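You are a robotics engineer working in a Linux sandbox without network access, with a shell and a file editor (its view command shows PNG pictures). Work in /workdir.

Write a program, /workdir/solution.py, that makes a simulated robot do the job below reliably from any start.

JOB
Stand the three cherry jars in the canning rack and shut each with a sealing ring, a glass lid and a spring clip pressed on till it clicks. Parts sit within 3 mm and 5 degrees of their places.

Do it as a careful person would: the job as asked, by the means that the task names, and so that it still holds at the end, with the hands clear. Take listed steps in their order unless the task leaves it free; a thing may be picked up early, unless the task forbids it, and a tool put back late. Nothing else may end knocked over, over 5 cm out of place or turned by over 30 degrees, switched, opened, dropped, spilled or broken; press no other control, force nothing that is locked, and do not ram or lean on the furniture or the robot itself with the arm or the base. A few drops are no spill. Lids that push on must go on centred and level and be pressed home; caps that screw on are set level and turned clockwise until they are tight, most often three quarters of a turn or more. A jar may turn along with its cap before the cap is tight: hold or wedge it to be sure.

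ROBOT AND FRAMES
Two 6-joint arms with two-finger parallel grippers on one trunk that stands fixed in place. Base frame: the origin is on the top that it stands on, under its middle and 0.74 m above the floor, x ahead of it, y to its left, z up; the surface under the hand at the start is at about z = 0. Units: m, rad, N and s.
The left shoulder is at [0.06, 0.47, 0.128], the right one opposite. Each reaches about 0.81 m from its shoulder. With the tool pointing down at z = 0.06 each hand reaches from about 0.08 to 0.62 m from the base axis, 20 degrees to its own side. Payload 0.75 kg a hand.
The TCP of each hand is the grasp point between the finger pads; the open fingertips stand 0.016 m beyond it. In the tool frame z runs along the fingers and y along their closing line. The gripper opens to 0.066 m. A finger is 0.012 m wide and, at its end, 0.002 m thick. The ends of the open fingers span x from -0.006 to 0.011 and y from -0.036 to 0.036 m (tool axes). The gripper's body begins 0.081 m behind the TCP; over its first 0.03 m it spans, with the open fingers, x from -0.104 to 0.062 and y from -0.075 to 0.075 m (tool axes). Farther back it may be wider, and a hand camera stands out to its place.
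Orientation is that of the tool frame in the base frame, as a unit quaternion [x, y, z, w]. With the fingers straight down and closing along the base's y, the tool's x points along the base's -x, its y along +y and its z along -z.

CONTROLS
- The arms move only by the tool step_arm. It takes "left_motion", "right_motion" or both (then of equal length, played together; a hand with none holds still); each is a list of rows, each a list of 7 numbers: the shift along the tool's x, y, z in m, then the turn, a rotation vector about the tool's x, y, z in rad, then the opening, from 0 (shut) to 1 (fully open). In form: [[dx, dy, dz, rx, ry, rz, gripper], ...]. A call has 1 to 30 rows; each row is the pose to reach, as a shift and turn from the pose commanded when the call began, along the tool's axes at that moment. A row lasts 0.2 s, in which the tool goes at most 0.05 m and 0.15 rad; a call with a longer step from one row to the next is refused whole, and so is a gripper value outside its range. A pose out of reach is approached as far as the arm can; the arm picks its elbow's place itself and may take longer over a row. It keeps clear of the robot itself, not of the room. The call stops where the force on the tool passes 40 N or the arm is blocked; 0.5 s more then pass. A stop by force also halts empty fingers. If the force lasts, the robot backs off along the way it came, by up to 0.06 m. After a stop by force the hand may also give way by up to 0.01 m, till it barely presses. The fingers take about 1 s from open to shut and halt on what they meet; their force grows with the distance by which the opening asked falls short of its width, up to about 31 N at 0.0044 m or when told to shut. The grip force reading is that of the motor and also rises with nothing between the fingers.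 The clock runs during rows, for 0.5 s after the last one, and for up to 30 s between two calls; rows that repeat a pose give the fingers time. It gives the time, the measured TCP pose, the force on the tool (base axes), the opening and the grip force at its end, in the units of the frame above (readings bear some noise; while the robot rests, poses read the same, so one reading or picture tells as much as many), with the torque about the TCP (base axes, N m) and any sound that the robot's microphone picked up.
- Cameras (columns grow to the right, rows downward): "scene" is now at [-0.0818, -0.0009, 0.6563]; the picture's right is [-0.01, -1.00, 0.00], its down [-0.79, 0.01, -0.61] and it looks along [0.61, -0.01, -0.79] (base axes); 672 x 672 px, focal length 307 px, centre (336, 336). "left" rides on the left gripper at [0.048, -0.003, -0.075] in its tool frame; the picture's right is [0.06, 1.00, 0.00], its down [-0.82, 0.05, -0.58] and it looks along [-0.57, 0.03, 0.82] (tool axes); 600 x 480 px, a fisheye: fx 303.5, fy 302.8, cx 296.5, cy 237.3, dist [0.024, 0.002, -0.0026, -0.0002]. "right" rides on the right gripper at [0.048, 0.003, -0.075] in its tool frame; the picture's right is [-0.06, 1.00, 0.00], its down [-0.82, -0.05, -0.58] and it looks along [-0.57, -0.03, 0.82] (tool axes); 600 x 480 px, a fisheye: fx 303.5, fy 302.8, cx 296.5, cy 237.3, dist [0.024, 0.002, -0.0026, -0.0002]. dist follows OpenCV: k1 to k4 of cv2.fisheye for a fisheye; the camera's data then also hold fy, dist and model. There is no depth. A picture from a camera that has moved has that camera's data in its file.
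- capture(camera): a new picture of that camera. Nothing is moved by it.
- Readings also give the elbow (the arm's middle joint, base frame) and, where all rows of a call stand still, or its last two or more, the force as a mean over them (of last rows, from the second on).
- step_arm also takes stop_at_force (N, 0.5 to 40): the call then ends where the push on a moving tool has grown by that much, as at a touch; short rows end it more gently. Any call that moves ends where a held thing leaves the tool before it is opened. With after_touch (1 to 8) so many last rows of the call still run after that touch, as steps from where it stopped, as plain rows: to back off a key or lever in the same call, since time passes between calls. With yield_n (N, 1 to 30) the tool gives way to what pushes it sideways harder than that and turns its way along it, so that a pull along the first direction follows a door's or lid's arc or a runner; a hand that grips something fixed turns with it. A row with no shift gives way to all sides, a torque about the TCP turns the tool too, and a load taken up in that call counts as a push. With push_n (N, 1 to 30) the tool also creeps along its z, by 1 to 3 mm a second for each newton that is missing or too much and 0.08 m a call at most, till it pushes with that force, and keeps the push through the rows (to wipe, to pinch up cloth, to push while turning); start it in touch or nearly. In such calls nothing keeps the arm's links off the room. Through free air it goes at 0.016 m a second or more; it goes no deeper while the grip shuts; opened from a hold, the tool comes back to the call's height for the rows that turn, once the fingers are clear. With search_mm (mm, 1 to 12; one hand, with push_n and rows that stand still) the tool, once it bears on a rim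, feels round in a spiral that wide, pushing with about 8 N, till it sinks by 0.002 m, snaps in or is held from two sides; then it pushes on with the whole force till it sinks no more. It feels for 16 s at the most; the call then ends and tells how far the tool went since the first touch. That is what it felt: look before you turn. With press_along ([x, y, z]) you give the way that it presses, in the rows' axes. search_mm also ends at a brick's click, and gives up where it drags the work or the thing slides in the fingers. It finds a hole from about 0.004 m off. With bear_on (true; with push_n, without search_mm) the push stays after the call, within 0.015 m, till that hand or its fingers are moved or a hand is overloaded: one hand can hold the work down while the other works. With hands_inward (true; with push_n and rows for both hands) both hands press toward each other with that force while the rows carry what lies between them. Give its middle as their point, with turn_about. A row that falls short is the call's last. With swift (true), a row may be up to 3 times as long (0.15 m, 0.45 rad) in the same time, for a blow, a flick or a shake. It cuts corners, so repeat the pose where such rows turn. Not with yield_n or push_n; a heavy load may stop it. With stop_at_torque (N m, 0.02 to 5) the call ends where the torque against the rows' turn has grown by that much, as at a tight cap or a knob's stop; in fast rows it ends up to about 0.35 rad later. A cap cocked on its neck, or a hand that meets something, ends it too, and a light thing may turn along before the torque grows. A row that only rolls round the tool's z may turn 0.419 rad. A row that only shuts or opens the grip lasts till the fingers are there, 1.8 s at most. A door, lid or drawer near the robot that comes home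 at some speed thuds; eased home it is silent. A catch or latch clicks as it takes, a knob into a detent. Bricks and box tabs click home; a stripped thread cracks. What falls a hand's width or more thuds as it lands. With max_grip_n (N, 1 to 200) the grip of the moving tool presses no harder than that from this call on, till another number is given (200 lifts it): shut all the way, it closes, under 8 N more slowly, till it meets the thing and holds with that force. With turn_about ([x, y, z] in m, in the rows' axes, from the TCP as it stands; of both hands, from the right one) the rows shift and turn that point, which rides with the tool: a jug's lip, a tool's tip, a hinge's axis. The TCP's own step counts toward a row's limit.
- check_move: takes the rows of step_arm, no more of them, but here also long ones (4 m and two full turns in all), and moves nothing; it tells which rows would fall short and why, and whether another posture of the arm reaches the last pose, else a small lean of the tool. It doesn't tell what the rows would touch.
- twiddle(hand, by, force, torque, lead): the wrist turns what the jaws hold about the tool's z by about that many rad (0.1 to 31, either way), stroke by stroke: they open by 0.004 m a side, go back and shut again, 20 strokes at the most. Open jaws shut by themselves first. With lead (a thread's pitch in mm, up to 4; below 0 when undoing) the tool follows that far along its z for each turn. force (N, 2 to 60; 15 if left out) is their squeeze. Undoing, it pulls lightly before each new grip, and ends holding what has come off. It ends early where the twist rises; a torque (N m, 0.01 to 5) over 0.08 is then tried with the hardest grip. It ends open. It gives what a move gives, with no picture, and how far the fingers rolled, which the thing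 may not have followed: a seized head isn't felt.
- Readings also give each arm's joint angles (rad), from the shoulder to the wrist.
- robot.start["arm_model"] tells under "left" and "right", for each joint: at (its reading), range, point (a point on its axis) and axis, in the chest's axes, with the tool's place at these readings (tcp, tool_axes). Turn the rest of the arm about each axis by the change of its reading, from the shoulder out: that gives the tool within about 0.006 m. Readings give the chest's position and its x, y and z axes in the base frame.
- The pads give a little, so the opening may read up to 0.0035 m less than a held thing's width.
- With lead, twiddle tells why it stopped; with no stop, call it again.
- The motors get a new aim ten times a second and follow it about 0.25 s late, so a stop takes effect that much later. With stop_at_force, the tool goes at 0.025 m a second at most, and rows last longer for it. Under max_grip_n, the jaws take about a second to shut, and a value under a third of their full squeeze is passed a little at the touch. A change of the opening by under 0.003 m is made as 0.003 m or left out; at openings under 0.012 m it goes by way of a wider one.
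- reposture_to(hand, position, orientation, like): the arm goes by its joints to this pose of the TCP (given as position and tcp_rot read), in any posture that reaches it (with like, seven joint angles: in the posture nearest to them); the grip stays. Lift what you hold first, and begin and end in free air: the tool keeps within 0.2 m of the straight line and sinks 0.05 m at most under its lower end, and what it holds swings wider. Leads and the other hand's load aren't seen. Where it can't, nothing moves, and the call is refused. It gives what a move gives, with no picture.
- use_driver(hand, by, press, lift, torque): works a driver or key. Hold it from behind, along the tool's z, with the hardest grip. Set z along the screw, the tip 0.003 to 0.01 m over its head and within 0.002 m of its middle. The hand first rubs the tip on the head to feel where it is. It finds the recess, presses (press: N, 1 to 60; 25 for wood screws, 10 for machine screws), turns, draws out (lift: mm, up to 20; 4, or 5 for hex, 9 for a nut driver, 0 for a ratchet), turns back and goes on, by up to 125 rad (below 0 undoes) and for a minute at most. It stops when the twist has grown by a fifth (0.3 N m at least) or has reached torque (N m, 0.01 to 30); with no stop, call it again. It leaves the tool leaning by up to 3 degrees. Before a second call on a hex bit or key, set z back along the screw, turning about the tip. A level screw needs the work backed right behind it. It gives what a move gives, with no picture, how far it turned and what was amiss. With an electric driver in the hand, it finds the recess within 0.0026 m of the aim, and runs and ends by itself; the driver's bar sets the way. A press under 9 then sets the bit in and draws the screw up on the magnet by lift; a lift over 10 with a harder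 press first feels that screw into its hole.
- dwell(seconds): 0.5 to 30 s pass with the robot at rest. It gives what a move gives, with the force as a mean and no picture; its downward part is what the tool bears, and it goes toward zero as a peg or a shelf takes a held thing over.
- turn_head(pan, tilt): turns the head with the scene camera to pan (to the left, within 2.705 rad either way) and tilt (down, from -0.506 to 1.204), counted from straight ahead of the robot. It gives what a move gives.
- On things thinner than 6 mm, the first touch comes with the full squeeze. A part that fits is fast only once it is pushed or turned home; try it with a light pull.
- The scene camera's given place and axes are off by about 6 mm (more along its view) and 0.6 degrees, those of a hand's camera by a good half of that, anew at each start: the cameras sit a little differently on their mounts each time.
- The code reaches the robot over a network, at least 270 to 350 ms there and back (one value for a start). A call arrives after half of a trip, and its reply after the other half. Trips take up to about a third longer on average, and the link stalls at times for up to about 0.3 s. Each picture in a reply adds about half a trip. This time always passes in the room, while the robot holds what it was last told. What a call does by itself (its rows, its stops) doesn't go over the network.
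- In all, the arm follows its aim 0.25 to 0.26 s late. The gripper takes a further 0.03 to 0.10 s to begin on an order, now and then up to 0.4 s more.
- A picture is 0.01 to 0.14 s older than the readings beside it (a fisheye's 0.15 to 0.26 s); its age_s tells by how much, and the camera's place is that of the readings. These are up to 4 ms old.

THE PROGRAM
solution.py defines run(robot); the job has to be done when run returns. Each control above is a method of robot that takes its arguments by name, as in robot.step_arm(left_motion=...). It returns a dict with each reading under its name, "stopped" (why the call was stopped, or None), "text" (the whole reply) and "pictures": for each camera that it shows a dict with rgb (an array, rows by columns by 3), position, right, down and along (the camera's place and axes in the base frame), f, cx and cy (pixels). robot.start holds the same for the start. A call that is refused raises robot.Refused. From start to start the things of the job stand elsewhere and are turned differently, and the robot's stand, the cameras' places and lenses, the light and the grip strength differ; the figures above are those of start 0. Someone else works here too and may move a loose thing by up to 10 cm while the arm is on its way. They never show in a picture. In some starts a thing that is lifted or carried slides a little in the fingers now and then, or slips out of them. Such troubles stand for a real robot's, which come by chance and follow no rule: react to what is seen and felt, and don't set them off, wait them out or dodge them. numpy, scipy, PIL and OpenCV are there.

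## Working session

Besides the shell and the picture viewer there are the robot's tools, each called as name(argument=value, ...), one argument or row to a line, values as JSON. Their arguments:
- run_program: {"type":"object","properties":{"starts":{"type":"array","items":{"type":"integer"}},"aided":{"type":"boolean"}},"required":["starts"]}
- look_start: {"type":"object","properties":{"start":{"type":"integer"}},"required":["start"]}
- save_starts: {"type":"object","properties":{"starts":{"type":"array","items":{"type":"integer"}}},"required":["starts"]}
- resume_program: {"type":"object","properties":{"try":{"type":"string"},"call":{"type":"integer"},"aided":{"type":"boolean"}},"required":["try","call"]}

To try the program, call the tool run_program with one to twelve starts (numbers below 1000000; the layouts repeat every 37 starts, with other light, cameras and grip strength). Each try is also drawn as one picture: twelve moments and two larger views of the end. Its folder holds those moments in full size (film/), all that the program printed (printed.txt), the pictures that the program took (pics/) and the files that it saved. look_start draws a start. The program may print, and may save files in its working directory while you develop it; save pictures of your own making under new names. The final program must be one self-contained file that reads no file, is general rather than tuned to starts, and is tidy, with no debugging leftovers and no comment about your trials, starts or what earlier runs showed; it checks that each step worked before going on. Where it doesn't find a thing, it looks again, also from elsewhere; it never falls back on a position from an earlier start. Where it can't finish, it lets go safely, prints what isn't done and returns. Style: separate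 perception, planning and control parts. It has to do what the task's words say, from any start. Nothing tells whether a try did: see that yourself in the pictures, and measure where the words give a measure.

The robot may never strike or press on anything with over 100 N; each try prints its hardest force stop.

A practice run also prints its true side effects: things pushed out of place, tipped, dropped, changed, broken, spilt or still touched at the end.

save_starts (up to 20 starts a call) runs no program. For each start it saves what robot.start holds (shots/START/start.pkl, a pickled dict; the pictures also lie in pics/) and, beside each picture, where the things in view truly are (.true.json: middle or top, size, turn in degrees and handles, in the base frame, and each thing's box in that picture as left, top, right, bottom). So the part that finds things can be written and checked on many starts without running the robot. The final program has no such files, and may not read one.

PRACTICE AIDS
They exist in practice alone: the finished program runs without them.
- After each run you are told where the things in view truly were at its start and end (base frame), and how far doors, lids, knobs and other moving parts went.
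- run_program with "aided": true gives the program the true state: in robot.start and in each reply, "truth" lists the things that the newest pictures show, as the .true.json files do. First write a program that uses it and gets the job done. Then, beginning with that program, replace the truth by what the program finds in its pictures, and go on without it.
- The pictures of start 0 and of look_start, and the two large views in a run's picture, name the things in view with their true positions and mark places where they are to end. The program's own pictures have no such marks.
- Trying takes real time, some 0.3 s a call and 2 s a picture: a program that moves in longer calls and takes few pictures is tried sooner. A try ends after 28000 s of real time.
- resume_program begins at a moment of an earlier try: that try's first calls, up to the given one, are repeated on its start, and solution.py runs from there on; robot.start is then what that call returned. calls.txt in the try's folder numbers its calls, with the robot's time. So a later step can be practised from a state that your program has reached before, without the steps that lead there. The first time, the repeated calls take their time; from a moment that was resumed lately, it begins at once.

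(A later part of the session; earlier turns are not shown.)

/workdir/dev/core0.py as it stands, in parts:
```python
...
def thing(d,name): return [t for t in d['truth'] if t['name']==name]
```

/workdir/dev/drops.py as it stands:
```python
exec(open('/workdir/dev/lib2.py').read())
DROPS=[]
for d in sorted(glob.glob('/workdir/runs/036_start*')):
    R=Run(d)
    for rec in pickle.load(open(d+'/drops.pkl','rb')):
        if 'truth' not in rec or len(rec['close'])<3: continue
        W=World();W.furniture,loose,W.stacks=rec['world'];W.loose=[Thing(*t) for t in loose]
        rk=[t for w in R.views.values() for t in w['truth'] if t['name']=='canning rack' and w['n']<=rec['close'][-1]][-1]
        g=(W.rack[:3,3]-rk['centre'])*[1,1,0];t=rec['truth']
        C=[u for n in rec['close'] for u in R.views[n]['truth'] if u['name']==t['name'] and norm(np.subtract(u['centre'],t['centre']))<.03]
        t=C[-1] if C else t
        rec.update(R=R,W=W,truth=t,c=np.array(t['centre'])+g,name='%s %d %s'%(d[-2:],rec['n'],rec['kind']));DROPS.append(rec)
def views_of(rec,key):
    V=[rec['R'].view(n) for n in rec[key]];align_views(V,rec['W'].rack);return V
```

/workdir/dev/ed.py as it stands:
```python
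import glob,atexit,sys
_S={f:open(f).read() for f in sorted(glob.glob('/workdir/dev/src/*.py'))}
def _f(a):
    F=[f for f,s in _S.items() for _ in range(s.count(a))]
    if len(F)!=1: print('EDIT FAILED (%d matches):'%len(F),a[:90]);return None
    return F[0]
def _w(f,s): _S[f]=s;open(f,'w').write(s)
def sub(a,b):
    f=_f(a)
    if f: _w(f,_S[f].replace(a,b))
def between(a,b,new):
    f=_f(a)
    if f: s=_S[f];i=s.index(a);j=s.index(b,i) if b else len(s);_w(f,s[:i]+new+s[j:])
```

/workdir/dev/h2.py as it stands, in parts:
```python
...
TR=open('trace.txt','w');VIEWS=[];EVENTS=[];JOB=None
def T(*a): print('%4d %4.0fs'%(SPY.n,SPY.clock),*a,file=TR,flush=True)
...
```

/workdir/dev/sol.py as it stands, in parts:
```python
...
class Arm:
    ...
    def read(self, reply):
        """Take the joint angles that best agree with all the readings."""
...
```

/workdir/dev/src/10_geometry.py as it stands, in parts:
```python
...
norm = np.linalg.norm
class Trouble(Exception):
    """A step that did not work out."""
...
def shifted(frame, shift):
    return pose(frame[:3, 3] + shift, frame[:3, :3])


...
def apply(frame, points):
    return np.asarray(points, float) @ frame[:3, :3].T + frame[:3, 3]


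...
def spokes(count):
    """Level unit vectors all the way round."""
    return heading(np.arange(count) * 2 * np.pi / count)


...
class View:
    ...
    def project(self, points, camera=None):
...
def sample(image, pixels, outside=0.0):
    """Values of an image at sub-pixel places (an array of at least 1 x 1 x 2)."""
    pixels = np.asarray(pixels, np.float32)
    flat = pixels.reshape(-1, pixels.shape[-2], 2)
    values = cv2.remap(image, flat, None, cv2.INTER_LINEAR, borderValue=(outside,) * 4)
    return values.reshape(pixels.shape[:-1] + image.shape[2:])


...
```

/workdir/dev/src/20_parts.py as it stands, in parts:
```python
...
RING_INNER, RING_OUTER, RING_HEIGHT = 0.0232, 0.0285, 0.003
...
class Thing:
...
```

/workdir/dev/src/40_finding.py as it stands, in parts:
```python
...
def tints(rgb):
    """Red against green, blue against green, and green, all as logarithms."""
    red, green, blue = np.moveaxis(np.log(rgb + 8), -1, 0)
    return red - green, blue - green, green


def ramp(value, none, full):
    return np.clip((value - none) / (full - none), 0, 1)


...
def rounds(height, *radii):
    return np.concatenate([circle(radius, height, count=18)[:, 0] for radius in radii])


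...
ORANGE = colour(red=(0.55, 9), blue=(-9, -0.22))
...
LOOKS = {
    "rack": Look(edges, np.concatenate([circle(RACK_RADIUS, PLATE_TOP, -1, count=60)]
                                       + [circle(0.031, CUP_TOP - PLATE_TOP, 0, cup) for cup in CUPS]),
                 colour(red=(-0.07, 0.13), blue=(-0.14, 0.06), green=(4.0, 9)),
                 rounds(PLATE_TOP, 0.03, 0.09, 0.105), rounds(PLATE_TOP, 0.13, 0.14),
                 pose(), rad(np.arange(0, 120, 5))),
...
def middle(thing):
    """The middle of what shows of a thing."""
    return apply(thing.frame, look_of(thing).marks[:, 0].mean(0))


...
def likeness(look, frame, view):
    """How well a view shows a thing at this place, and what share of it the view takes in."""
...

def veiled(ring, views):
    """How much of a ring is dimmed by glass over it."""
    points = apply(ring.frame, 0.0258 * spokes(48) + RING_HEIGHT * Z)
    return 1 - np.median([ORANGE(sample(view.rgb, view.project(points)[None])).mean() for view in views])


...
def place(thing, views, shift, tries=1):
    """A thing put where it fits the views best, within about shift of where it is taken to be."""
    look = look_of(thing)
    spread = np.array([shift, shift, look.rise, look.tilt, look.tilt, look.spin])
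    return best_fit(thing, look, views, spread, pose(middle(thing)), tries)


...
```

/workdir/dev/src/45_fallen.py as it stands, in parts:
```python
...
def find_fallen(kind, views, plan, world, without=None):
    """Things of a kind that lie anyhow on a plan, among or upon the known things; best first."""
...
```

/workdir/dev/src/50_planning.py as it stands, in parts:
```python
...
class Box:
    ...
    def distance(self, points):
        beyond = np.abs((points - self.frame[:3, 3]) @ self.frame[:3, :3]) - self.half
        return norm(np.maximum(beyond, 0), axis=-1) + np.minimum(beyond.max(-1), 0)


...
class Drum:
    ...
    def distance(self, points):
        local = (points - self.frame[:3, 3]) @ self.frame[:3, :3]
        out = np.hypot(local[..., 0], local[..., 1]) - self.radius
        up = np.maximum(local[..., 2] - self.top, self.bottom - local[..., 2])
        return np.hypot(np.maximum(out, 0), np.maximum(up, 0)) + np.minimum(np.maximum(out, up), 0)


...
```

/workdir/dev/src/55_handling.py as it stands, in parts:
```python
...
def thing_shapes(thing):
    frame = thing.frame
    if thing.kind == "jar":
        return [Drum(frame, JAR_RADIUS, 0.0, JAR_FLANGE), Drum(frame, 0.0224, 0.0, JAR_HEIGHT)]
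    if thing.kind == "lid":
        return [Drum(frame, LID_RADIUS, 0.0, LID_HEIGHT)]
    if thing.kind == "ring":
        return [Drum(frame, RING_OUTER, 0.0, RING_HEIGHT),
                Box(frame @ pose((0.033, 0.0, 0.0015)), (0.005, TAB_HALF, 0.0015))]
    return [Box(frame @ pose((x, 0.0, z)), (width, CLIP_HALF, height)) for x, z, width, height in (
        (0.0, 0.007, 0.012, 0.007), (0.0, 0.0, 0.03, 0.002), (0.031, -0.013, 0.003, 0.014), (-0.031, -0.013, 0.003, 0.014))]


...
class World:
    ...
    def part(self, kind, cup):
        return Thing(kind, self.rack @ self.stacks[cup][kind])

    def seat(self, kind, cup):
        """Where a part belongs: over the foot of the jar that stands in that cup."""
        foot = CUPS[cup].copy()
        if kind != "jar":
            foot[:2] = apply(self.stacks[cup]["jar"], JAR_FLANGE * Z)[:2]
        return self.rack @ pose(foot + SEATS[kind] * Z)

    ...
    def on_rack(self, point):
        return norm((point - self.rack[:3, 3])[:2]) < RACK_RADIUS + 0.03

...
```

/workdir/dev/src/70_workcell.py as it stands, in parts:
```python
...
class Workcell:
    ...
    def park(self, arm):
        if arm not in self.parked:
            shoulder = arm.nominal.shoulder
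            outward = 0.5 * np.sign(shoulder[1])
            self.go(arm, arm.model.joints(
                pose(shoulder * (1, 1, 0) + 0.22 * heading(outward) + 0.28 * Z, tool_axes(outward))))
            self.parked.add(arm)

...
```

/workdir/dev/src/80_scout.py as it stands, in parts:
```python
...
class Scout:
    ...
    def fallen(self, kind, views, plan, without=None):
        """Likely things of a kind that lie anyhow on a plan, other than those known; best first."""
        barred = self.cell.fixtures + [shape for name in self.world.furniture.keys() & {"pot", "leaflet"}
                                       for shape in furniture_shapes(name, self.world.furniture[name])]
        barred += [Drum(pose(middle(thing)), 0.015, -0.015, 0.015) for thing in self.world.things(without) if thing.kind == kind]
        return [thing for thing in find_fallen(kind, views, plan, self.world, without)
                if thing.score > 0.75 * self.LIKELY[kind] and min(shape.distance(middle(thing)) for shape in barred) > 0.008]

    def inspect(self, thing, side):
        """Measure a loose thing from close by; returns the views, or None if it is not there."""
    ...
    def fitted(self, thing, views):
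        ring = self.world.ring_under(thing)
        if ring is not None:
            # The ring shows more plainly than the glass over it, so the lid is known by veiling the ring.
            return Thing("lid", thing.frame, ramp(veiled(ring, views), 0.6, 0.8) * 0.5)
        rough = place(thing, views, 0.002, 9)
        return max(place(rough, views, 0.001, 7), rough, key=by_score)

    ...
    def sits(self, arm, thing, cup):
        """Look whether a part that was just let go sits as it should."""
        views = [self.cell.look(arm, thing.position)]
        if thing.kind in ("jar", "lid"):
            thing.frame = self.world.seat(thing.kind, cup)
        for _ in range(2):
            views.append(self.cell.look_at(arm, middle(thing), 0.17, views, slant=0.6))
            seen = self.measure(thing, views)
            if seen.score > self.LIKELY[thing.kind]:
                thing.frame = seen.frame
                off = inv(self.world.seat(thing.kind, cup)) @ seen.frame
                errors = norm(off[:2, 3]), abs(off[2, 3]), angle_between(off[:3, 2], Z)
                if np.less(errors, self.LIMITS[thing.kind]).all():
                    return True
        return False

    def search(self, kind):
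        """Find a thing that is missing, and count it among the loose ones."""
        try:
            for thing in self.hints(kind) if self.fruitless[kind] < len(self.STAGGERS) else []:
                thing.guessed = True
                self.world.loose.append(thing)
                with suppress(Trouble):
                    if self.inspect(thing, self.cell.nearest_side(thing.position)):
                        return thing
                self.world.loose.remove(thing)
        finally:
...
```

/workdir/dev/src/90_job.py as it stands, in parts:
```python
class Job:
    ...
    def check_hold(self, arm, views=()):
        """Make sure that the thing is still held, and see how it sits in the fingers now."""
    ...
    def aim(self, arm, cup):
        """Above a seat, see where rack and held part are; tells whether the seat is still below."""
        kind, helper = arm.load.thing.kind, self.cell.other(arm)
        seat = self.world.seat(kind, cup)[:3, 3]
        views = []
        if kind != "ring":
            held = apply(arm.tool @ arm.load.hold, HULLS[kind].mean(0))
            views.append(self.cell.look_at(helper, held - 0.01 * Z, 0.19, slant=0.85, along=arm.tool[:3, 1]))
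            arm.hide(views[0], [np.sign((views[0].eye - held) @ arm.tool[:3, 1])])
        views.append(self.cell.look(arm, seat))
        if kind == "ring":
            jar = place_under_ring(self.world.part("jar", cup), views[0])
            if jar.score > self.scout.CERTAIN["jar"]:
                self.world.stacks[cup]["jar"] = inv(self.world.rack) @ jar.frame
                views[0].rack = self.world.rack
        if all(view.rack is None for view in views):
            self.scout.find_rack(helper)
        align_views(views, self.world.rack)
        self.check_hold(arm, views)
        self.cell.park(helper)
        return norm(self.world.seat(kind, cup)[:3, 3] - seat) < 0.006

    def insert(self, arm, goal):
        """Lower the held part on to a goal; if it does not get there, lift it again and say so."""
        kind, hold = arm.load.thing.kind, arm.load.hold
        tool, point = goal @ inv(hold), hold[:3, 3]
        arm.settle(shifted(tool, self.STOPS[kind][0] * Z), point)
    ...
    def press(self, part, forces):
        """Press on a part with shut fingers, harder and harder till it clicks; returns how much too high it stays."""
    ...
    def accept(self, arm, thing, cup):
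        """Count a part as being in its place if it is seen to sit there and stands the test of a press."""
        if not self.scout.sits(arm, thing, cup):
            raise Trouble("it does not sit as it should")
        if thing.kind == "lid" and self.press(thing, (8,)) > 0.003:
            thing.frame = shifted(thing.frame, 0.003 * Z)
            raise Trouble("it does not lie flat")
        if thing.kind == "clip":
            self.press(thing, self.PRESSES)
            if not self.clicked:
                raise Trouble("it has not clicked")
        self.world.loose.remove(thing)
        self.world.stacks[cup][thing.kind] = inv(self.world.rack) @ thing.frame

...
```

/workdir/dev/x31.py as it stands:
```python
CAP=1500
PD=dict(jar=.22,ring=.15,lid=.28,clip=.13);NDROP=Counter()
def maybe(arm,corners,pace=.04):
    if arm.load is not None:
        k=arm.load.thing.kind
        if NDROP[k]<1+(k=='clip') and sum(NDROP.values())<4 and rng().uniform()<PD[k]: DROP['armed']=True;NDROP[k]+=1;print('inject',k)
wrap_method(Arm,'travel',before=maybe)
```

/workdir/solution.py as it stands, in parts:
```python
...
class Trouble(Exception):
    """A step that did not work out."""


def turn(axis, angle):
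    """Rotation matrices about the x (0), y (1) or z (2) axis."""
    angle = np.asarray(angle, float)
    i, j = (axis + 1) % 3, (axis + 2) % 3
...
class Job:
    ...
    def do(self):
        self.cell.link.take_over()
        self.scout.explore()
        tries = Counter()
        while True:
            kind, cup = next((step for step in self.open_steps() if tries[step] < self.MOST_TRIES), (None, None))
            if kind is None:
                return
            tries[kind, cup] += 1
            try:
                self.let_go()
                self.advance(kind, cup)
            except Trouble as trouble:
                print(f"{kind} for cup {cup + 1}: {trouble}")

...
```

```bash
cd /workdir/dev; cp -r src src_old6; cat > /tmp/e1.py <<'E'
exec(open('/workdir/dev/ed.py').read())
sub('''def veiled(ring, views):
    """How much of a ring is dimmed by glass over it."""
    points = apply(ring.frame, 0.0258 * spokes(48) + RING_HEIGHT * Z)
    return 1 - np.median([ORANGE(sample(view.rgb, view.project(points)[None])).mean() for view in views])
''','''def ring_state(ring, views):
    """Whether a ring is "bare", "veiled" by glass (dimmed, yet redder than its middle) or "gone"."""
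    band, centre = (np.array([sample(view.rgb, view.project(apply(ring.frame, rounds(RING_HEIGHT, radius)))[None])
                              for view in views]) for radius in (0.0258, 0.012))
    if np.median(ORANGE(band).mean((1, 2))) > 0.28:
        return "bare"
    return "veiled" if np.median(tints(band)[0]) - np.median(tints(centre)[0]) > 0.08 else "gone"
''')
sub('''        if ring is not None:
            # The ring shows more plainly than the glass over it, so the lid is known by veiling the ring.
            return Thing("lid", thing.frame, ramp(veiled(ring, views), 0.6, 0.8) * 0.5)
''','''        state = "gone" if ring is None else ring_state(ring, views)
        if state != "gone":
            # The ring shows more plainly than the glass over it, so the lid is known by veiling the ring.
            return Thing("lid", thing.frame, 0.5 * (state == "veiled"))
''')
sub('''                if np.less(errors, self.LIMITS[thing.kind]).all():
                    return True
        return False
''','''                if np.less(errors, self.LIMITS[thing.kind]).all():
                    return thing.kind != "lid" or ring_state(self.world.part("ring", cup), views) == "veiled"
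        return False

    def check_ring(self, cup, views):
        """Make sure that the ring still lies on its jar; if it does not, it is missing from now on."""
        ring = self.world.part("ring", cup)
        seen = place(ring, views, 0.001, 3)
        score = max(likeness(LOOKS["ring"], seen.frame, view)[0] for view in views)
        if score < self.LIKELY["ring"] or norm((seen.position - ring.position)[:2]) > 0.003:
            del self.world.stacks[cup]["ring"]
            self.world.missing = ring
            raise Trouble("the ring is no longer in its place")
''')
sub('''        self.check_hold(arm, views)
        self.cell.park(helper)
        return norm(self.world.seat(kind, cup)[:3, 3] - seat) < 0.006
''','''        self.check_hold(arm, views)
        self.cell.park(helper)
        if norm(self.world.seat(kind, cup)[:3, 3] - seat) > 0.006:
            return False
        if kind == "lid":
            self.scout.check_ring(cup, views)
        return True
''')
sub('''        if thing.kind == "lid" and self.press(thing, (8,)) > 0.003:
            thing.frame = shifted(thing.frame, 0.003 * Z)
            raise Trouble("it does not lie flat")
''','''        if thing.kind == "lid":
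            excess = self.press(thing, (8,))
            if abs(excess) > 0.003:
                thing.frame = shifted(thing.frame, np.sign(excess) * 0.003 * Z)
                raise Trouble("it does not lie flat on its ring")
''')
sub('''        return [thing for thing in find_fallen(kind, views, plan, self.world, without)
                if thing.score > 0.75 * self.LIKELY[kind] and min(shape.distance(middle(thing)) for shape in barred) > 0.008]
''','''        return [thing for thing in find_fallen(kind, views, plan, self.world, without)
                if thing.score > 0.75 * self.LIKELY[kind] and (middle(thing)[2] < 0.07 or self.world.on_rack(thing.position))
                and min(shape.distance(middle(thing)) for shape in barred) > 0.008]
''')
E
python3 /tmp/e1.py; grep -n "veiled(" src/* h2.py
sed -i 's/^        t=tab(ring,V);yaw.*$/        t=tab(ring,V)/; s/,.veil %.2f.%veiled(ring,V),len(tr),.yaw %.0f.%yaw/,ring_state(ring,V),len(tr)/' g2.py; export OMP_NUM_THREADS=1; python3 g2.py 037 036 035 034 032 2>&1 | grep -v veiled; time python3 f5.py jar,ring,lid,clip redo > /tmp/f5.txt 2>&1; sort /tmp/f5.txt
```

```text
037_start76 339 -0.15 0.04 0.16 -0.11 -0.02 0.17 -0.19 gone 0
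035_start52 481 0.05 -0.13 -0.11 -0.02 0.01 -0.11 0.12 gone 1
63 113 jar  T  0 z 52 | 0.51 e 0 t  0 seat[2] l g1 final cost 0.0 goal tilt 0 13+0s
63 308 jar  T 98 z 43 | 0.33 e 1 t 97 seat[] l g14 stage cost 2.3 goal tilt 0 12+5s
64 214 jar  T 89 z 28 | 0.37 e 1 t 88 seat[] l g14 stage cost 2.1 goal tilt 0 12+6s
64 253 ring T  0 z 94 | 0.79 e 1 t  0 seat[1] r g1 final cost 0.2 goal tilt 0 11+3s
65 157 jar  T  0 z 52 | 0.49 e 1 t  0 seat[2] l g0 final cost 0.0 goal tilt 0 14+0s
65 353 jar  T 89 z 28 | 0.36 e 2 t 89 seat[] l g16 stage cost 3.2 goal tilt 90 12+4s
66 113 jar  T 88 z 27 | 0.38 e 1 t 88 seat[] l g11 stage cost 1.9 goal tilt 0 14+6s
66 183 jar  T 88 z 27 | 0.39 e 2 t 88 seat[] l g13 stage cost 1.9 goal tilt 0 12+4s
66 221 ring T169 z  8 | 0.78 e 1 t 11 seat[] r g1 final cost 0.5 goal tilt 0 15+2s
66 259 ring T 33 z 18 | 0.78 e 1 t 33 seat[] r g2 final cost 0.5 goal tilt 0 12+2s
66 328 lid  T 20 z103 | 0.52 e 1 t 19 seat[] r g1 final cost 0.0 goal tilt 0 11+1s
66 365 lid  T  0 z 10 | 0.52 e 1 t  1 seat[] r g0 final cost 0.0 goal tilt 0 11+0s
67 180 jar  T  0 z 42 | 0.55 e 1 t  0 seat[] l g0 final cost 0.0 goal tilt 0 13+0s
67 219 ring T180 z 12 | 0.75 e 1 t  0 seat[] r g12 final cost 1.5 goal tilt 0 11+2s
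67 319 lid  T  0 z105 | 0.39 e 1 t  1 seat[] l g3 final cost 0.1 goal tilt 0 10+0s
67 357 lid  T 90 z 28 | 0.31 e58 t177 seat[] r g16 stage cost 6.2 goal tilt 78 10+5s
68 112 jar  T 88 z 27 | 0.37 e 2 t 87 seat[] l g13 stage cost 1.9 goal tilt 0 13+6s
68 182 jar  T 89 z 28 | 0.34 e 2 t 88 seat[] l g13 stage cost 1.9 goal tilt 0 13+5s
68 220 ring T 30 z 17 | 0.77 e 2 t 30 seat[] r g2 final cost 0.3 goal tilt 0 15+1s
68 258 ring T 16 z 18 | 0.78 e 2 t 15 seat[] r g13 final cost 1.0 goal tilt 0 14+1s
68 324 lid  T  0 z 96 | 0.50 e 1 t  0 seat[2] r g3 final cost 0.1 goal tilt 0 12+1s
68 361 lid  T  0 z 18 | 0.44 e 2 t  0 seat[] r g4 final cost 0.1 goal tilt 0 13+0s
69 112 jar  T 89 z 28 | 0.37 e 2 t 89 seat[] r g12 stage cost 2.0 goal tilt 0 13+6s
69 216 jar  T  0 z 52 | 0.47 e 1 t  0 seat[2] r g1 final cost 0.1 goal tilt 0 16+0s
69 254 ring T  0 z 10 | 0.80 e 2 t  1 seat[] r g10 final cost 0.9 goal tilt 0 14+2s
69 291 ring T  0 z 10 | 0.81 e 3 t  0 seat[] r g10 final cost 0.9 goal tilt 0 13+2s
69 355 lid  T  0 z 10 | 0.60 e 3 t  1 seat[] r g0 final cost 0.0 goal tilt 0 10+1s
69 411 lid  T  0 z 10 | 0.55 e 2 t  1 seat[] r g0 final cost 0.0 goal tilt 0 10+0s
69 624 clip T  0 z100 | 0.37 e 1 t  1 seat[1] r g0 final cost 0.0 goal tilt 0 18+1s
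69 742 clip T 90 z  7 | 0.55 e 2 t 90 seat[] r g7 stage cost 1.3 goal tilt 0 11+6s
69 792 clip T 90 z  7 | 0.60 e 2 t 91 seat[] r g13 stage cost 2.5 goal tilt 90 12+9s
70 125 jar  T  0 z 72 | 0.49 e 0 t  0 seat[] l g0 final cost 0.0 goal tilt 0 13+0s
70 195 jar  T 90 z 27 | 0.46 e 0 t 90 seat[] l g13 stage cost 2.0 goal tilt 0 13+3s
70 233 ring T  0 z  2 | 0.79 e 0 t  0 seat[] r g0 final cost 0.4 goal tilt 0 13+3s
70 271 ring T  0 z 10 | 0.77 e 1 t  0 seat[] r g2 final cost 0.5 goal tilt 0 12+2s
70 335 lid  T  0 z 10 | 0.59 e 1 t  1 seat[] r g2 final cost 0.0 goal tilt 0 11+1s
70 373 lid  T  0 z 96 | 0.50 e 2 t  0 seat[2] l g0 final cost 0.0 goal tilt 0 9+1s
71 113 jar  T  0 z 42 | 0.55 e 1 t  0 seat[] l g0 final cost 0.0 goal tilt 0 14+0s
71 339 ring T  0 z 10 | 0.79 e 1 t  1 seat[] r g10 final cost 1.0 goal tilt 0 11+1s
71 377 ring T  0 z 10 | 0.78 e 1 t  1 seat[] r g10 final cost 1.0 goal tilt 0 11+1s
71 444 lid  T  0 z105 | 0.53 e 1 t  1 seat[] r g1 final cost 0.1 goal tilt 0 10+0s
71 482 lid  T 32 z105 | 0.50 e15 t  0 seat[2] r g1 final cost 0.1 goal tilt 0 11+1s
72 112 jar  T  0 z 42 | 0.54 e 2 t  0 seat[] l g0 final cost 0.0 goal tilt 0 13+1s
72 180 jar  T 88 z 27 | 0.40 e 1 t 88 seat[] l g12 stage cost 1.9 goal tilt 0 14+6s
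72 219 ring T 10 z  7 | 0.79 e 1 t  9 seat[] r g11 final cost 1.0 goal tilt 0 13+3s
72 256 ring T  0 z 10 | 0.78 e 2 t  0 seat[] r g1 final cost 0.4 goal tilt 0 16+3s
72 323 lid  T 26 z 16 | 0.45 e 5 t 25 seat[] r g1 final cost 0.1 goal tilt 0 13+1s
72 360 lid  T  0 z 10 | 0.46 e 3 t  2 seat[] r g0 final cost 0.0 goal tilt 0 12+1s
73 210 ring T 18 z 11 | 0.81 e 1 t 17 seat[] l g3 final cost 0.9 goal tilt 0 11+2s
73 308 lid  T180 z 20 | 0.44 e 1 t179 seat[] l g16 stage cost 6.2 goal tilt 78 10+5s
73 347 lid  T  0 z105 | 0.51 e 1 t  1 seat[] l g0 final cost 0.0 goal tilt 0 8+0s
74 177 jar  T 88 z 27 | 0.32 e 1 t 87 seat[] l g13 stage cost 2.0 goal tilt 0 9+4s
74 216 ring T 38 z 28 | 0.73 e 1 t 38 seat[] NO WAY 10+1s
74 332 lid  T  0 z 10 | 0.51 e 1 t  0 seat[] r g3 final cost 0.1 goal tilt 0 11+1s
74 369 lid  T  0 z 10 | 0.57 e 2 t  1 seat[] r g1 final cost 0.0 goal tilt 0 8+0s
74 469 clip T 99 z 11 | 0.60 e 2 t 99 seat[] l g47 stage cost 2.8 goal tilt 90 8+8s
74 529 clip T  0 z100 | 0.32 e 1 t  1 seat[2] l g3 final cost 0.3 goal tilt 0 14+0s
74 685 clip T 90 z  7 | 0.53 e23 t 90 seat[] l g7 stage cost 1.5 goal tilt 0 7+2s
real	6m59.319s
user	12m33.778s
sys	0m30.091s
```

```bash
cd /workdir/dev; cat > /tmp/e2.py <<'E'
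exec(open('/workdir/dev/ed.py').read())
sub('''    """A step that did not work out."""
''','''    """A step that did not work out."""


# Odd pictures or readings can also upset the sums; that, too, only ends the step at hand.
MISHAPS = (Trouble, ArithmeticError, LookupError, ValueError, cv2.error)
''')
sub('''            except Trouble as trouble:
                print(f"{kind} for cup {cup + 1}: {trouble}")''','''            except MISHAPS as trouble:
                print(f"{kind} for cup {cup + 1}: {trouble}")''')
sub('''        except Trouble as trouble:
            print(f"Gave up: {trouble}")''','''        except MISHAPS as trouble:
            print(f"Gave up: {trouble}")''')
E
python3 /tmp/e2.py; cat >> h2.py <<'E'
def tell_bugs(cls,name):
    f=getattr(cls,name)
    @functools.wraps(f)
    def g(*a,**k):
        try: return f(*a,**k)
        except Trouble: raise
        except Exception: T('BUG');traceback.print_exc(file=TR);traceback.print_exc(file=sys.stdout);raise
    setattr(cls,name,g)
for _c,_n in((Job,'advance'),(Job,'let_go'),(Scout,'explore')): tell_bugs(_c,_n)
E
sh mk2.sh x31.py 2>&1 || true; cat mk2.sh; ls -la ../solution.py; tail -8 ../solution.py
```

```text
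cat: x31.py: No such file or directory
#!/bin/sh
cd /workdir && cat dev/src/*.py dev/h2.py $1 > solution.py && python3 -m py_compile solution.py
-rw-r--r-- 1 agent agent 132639 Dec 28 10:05 ../solution.py
    f=getattr(cls,name)
    @functools.wraps(f)
    def g(*a,**k):
        try: return f(*a,**k)
        except Trouble: raise
        except Exception: T('BUG');traceback.print_exc(file=TR);traceback.print_exc(file=sys.stdout);raise
    setattr(cls,name,g)
for _c,_n in((Job,'advance'),(Job,'let_go'),(Scout,'explore')): tell_bugs(_c,_n)
```

```bash
cd /workdir; sh dev/mk2.sh dev/x31.py; tail -3 solution.py
```

```text
        k=arm.load.thing.kind
        if NDROP[k]<1+(k=='clip') and sum(NDROP.values())<4 and rng().uniform()<PD[k]: DROP['armed']=True;NDROP[k]+=1;print('inject',k)
wrap_method(Arm,'travel',before=maybe)
```

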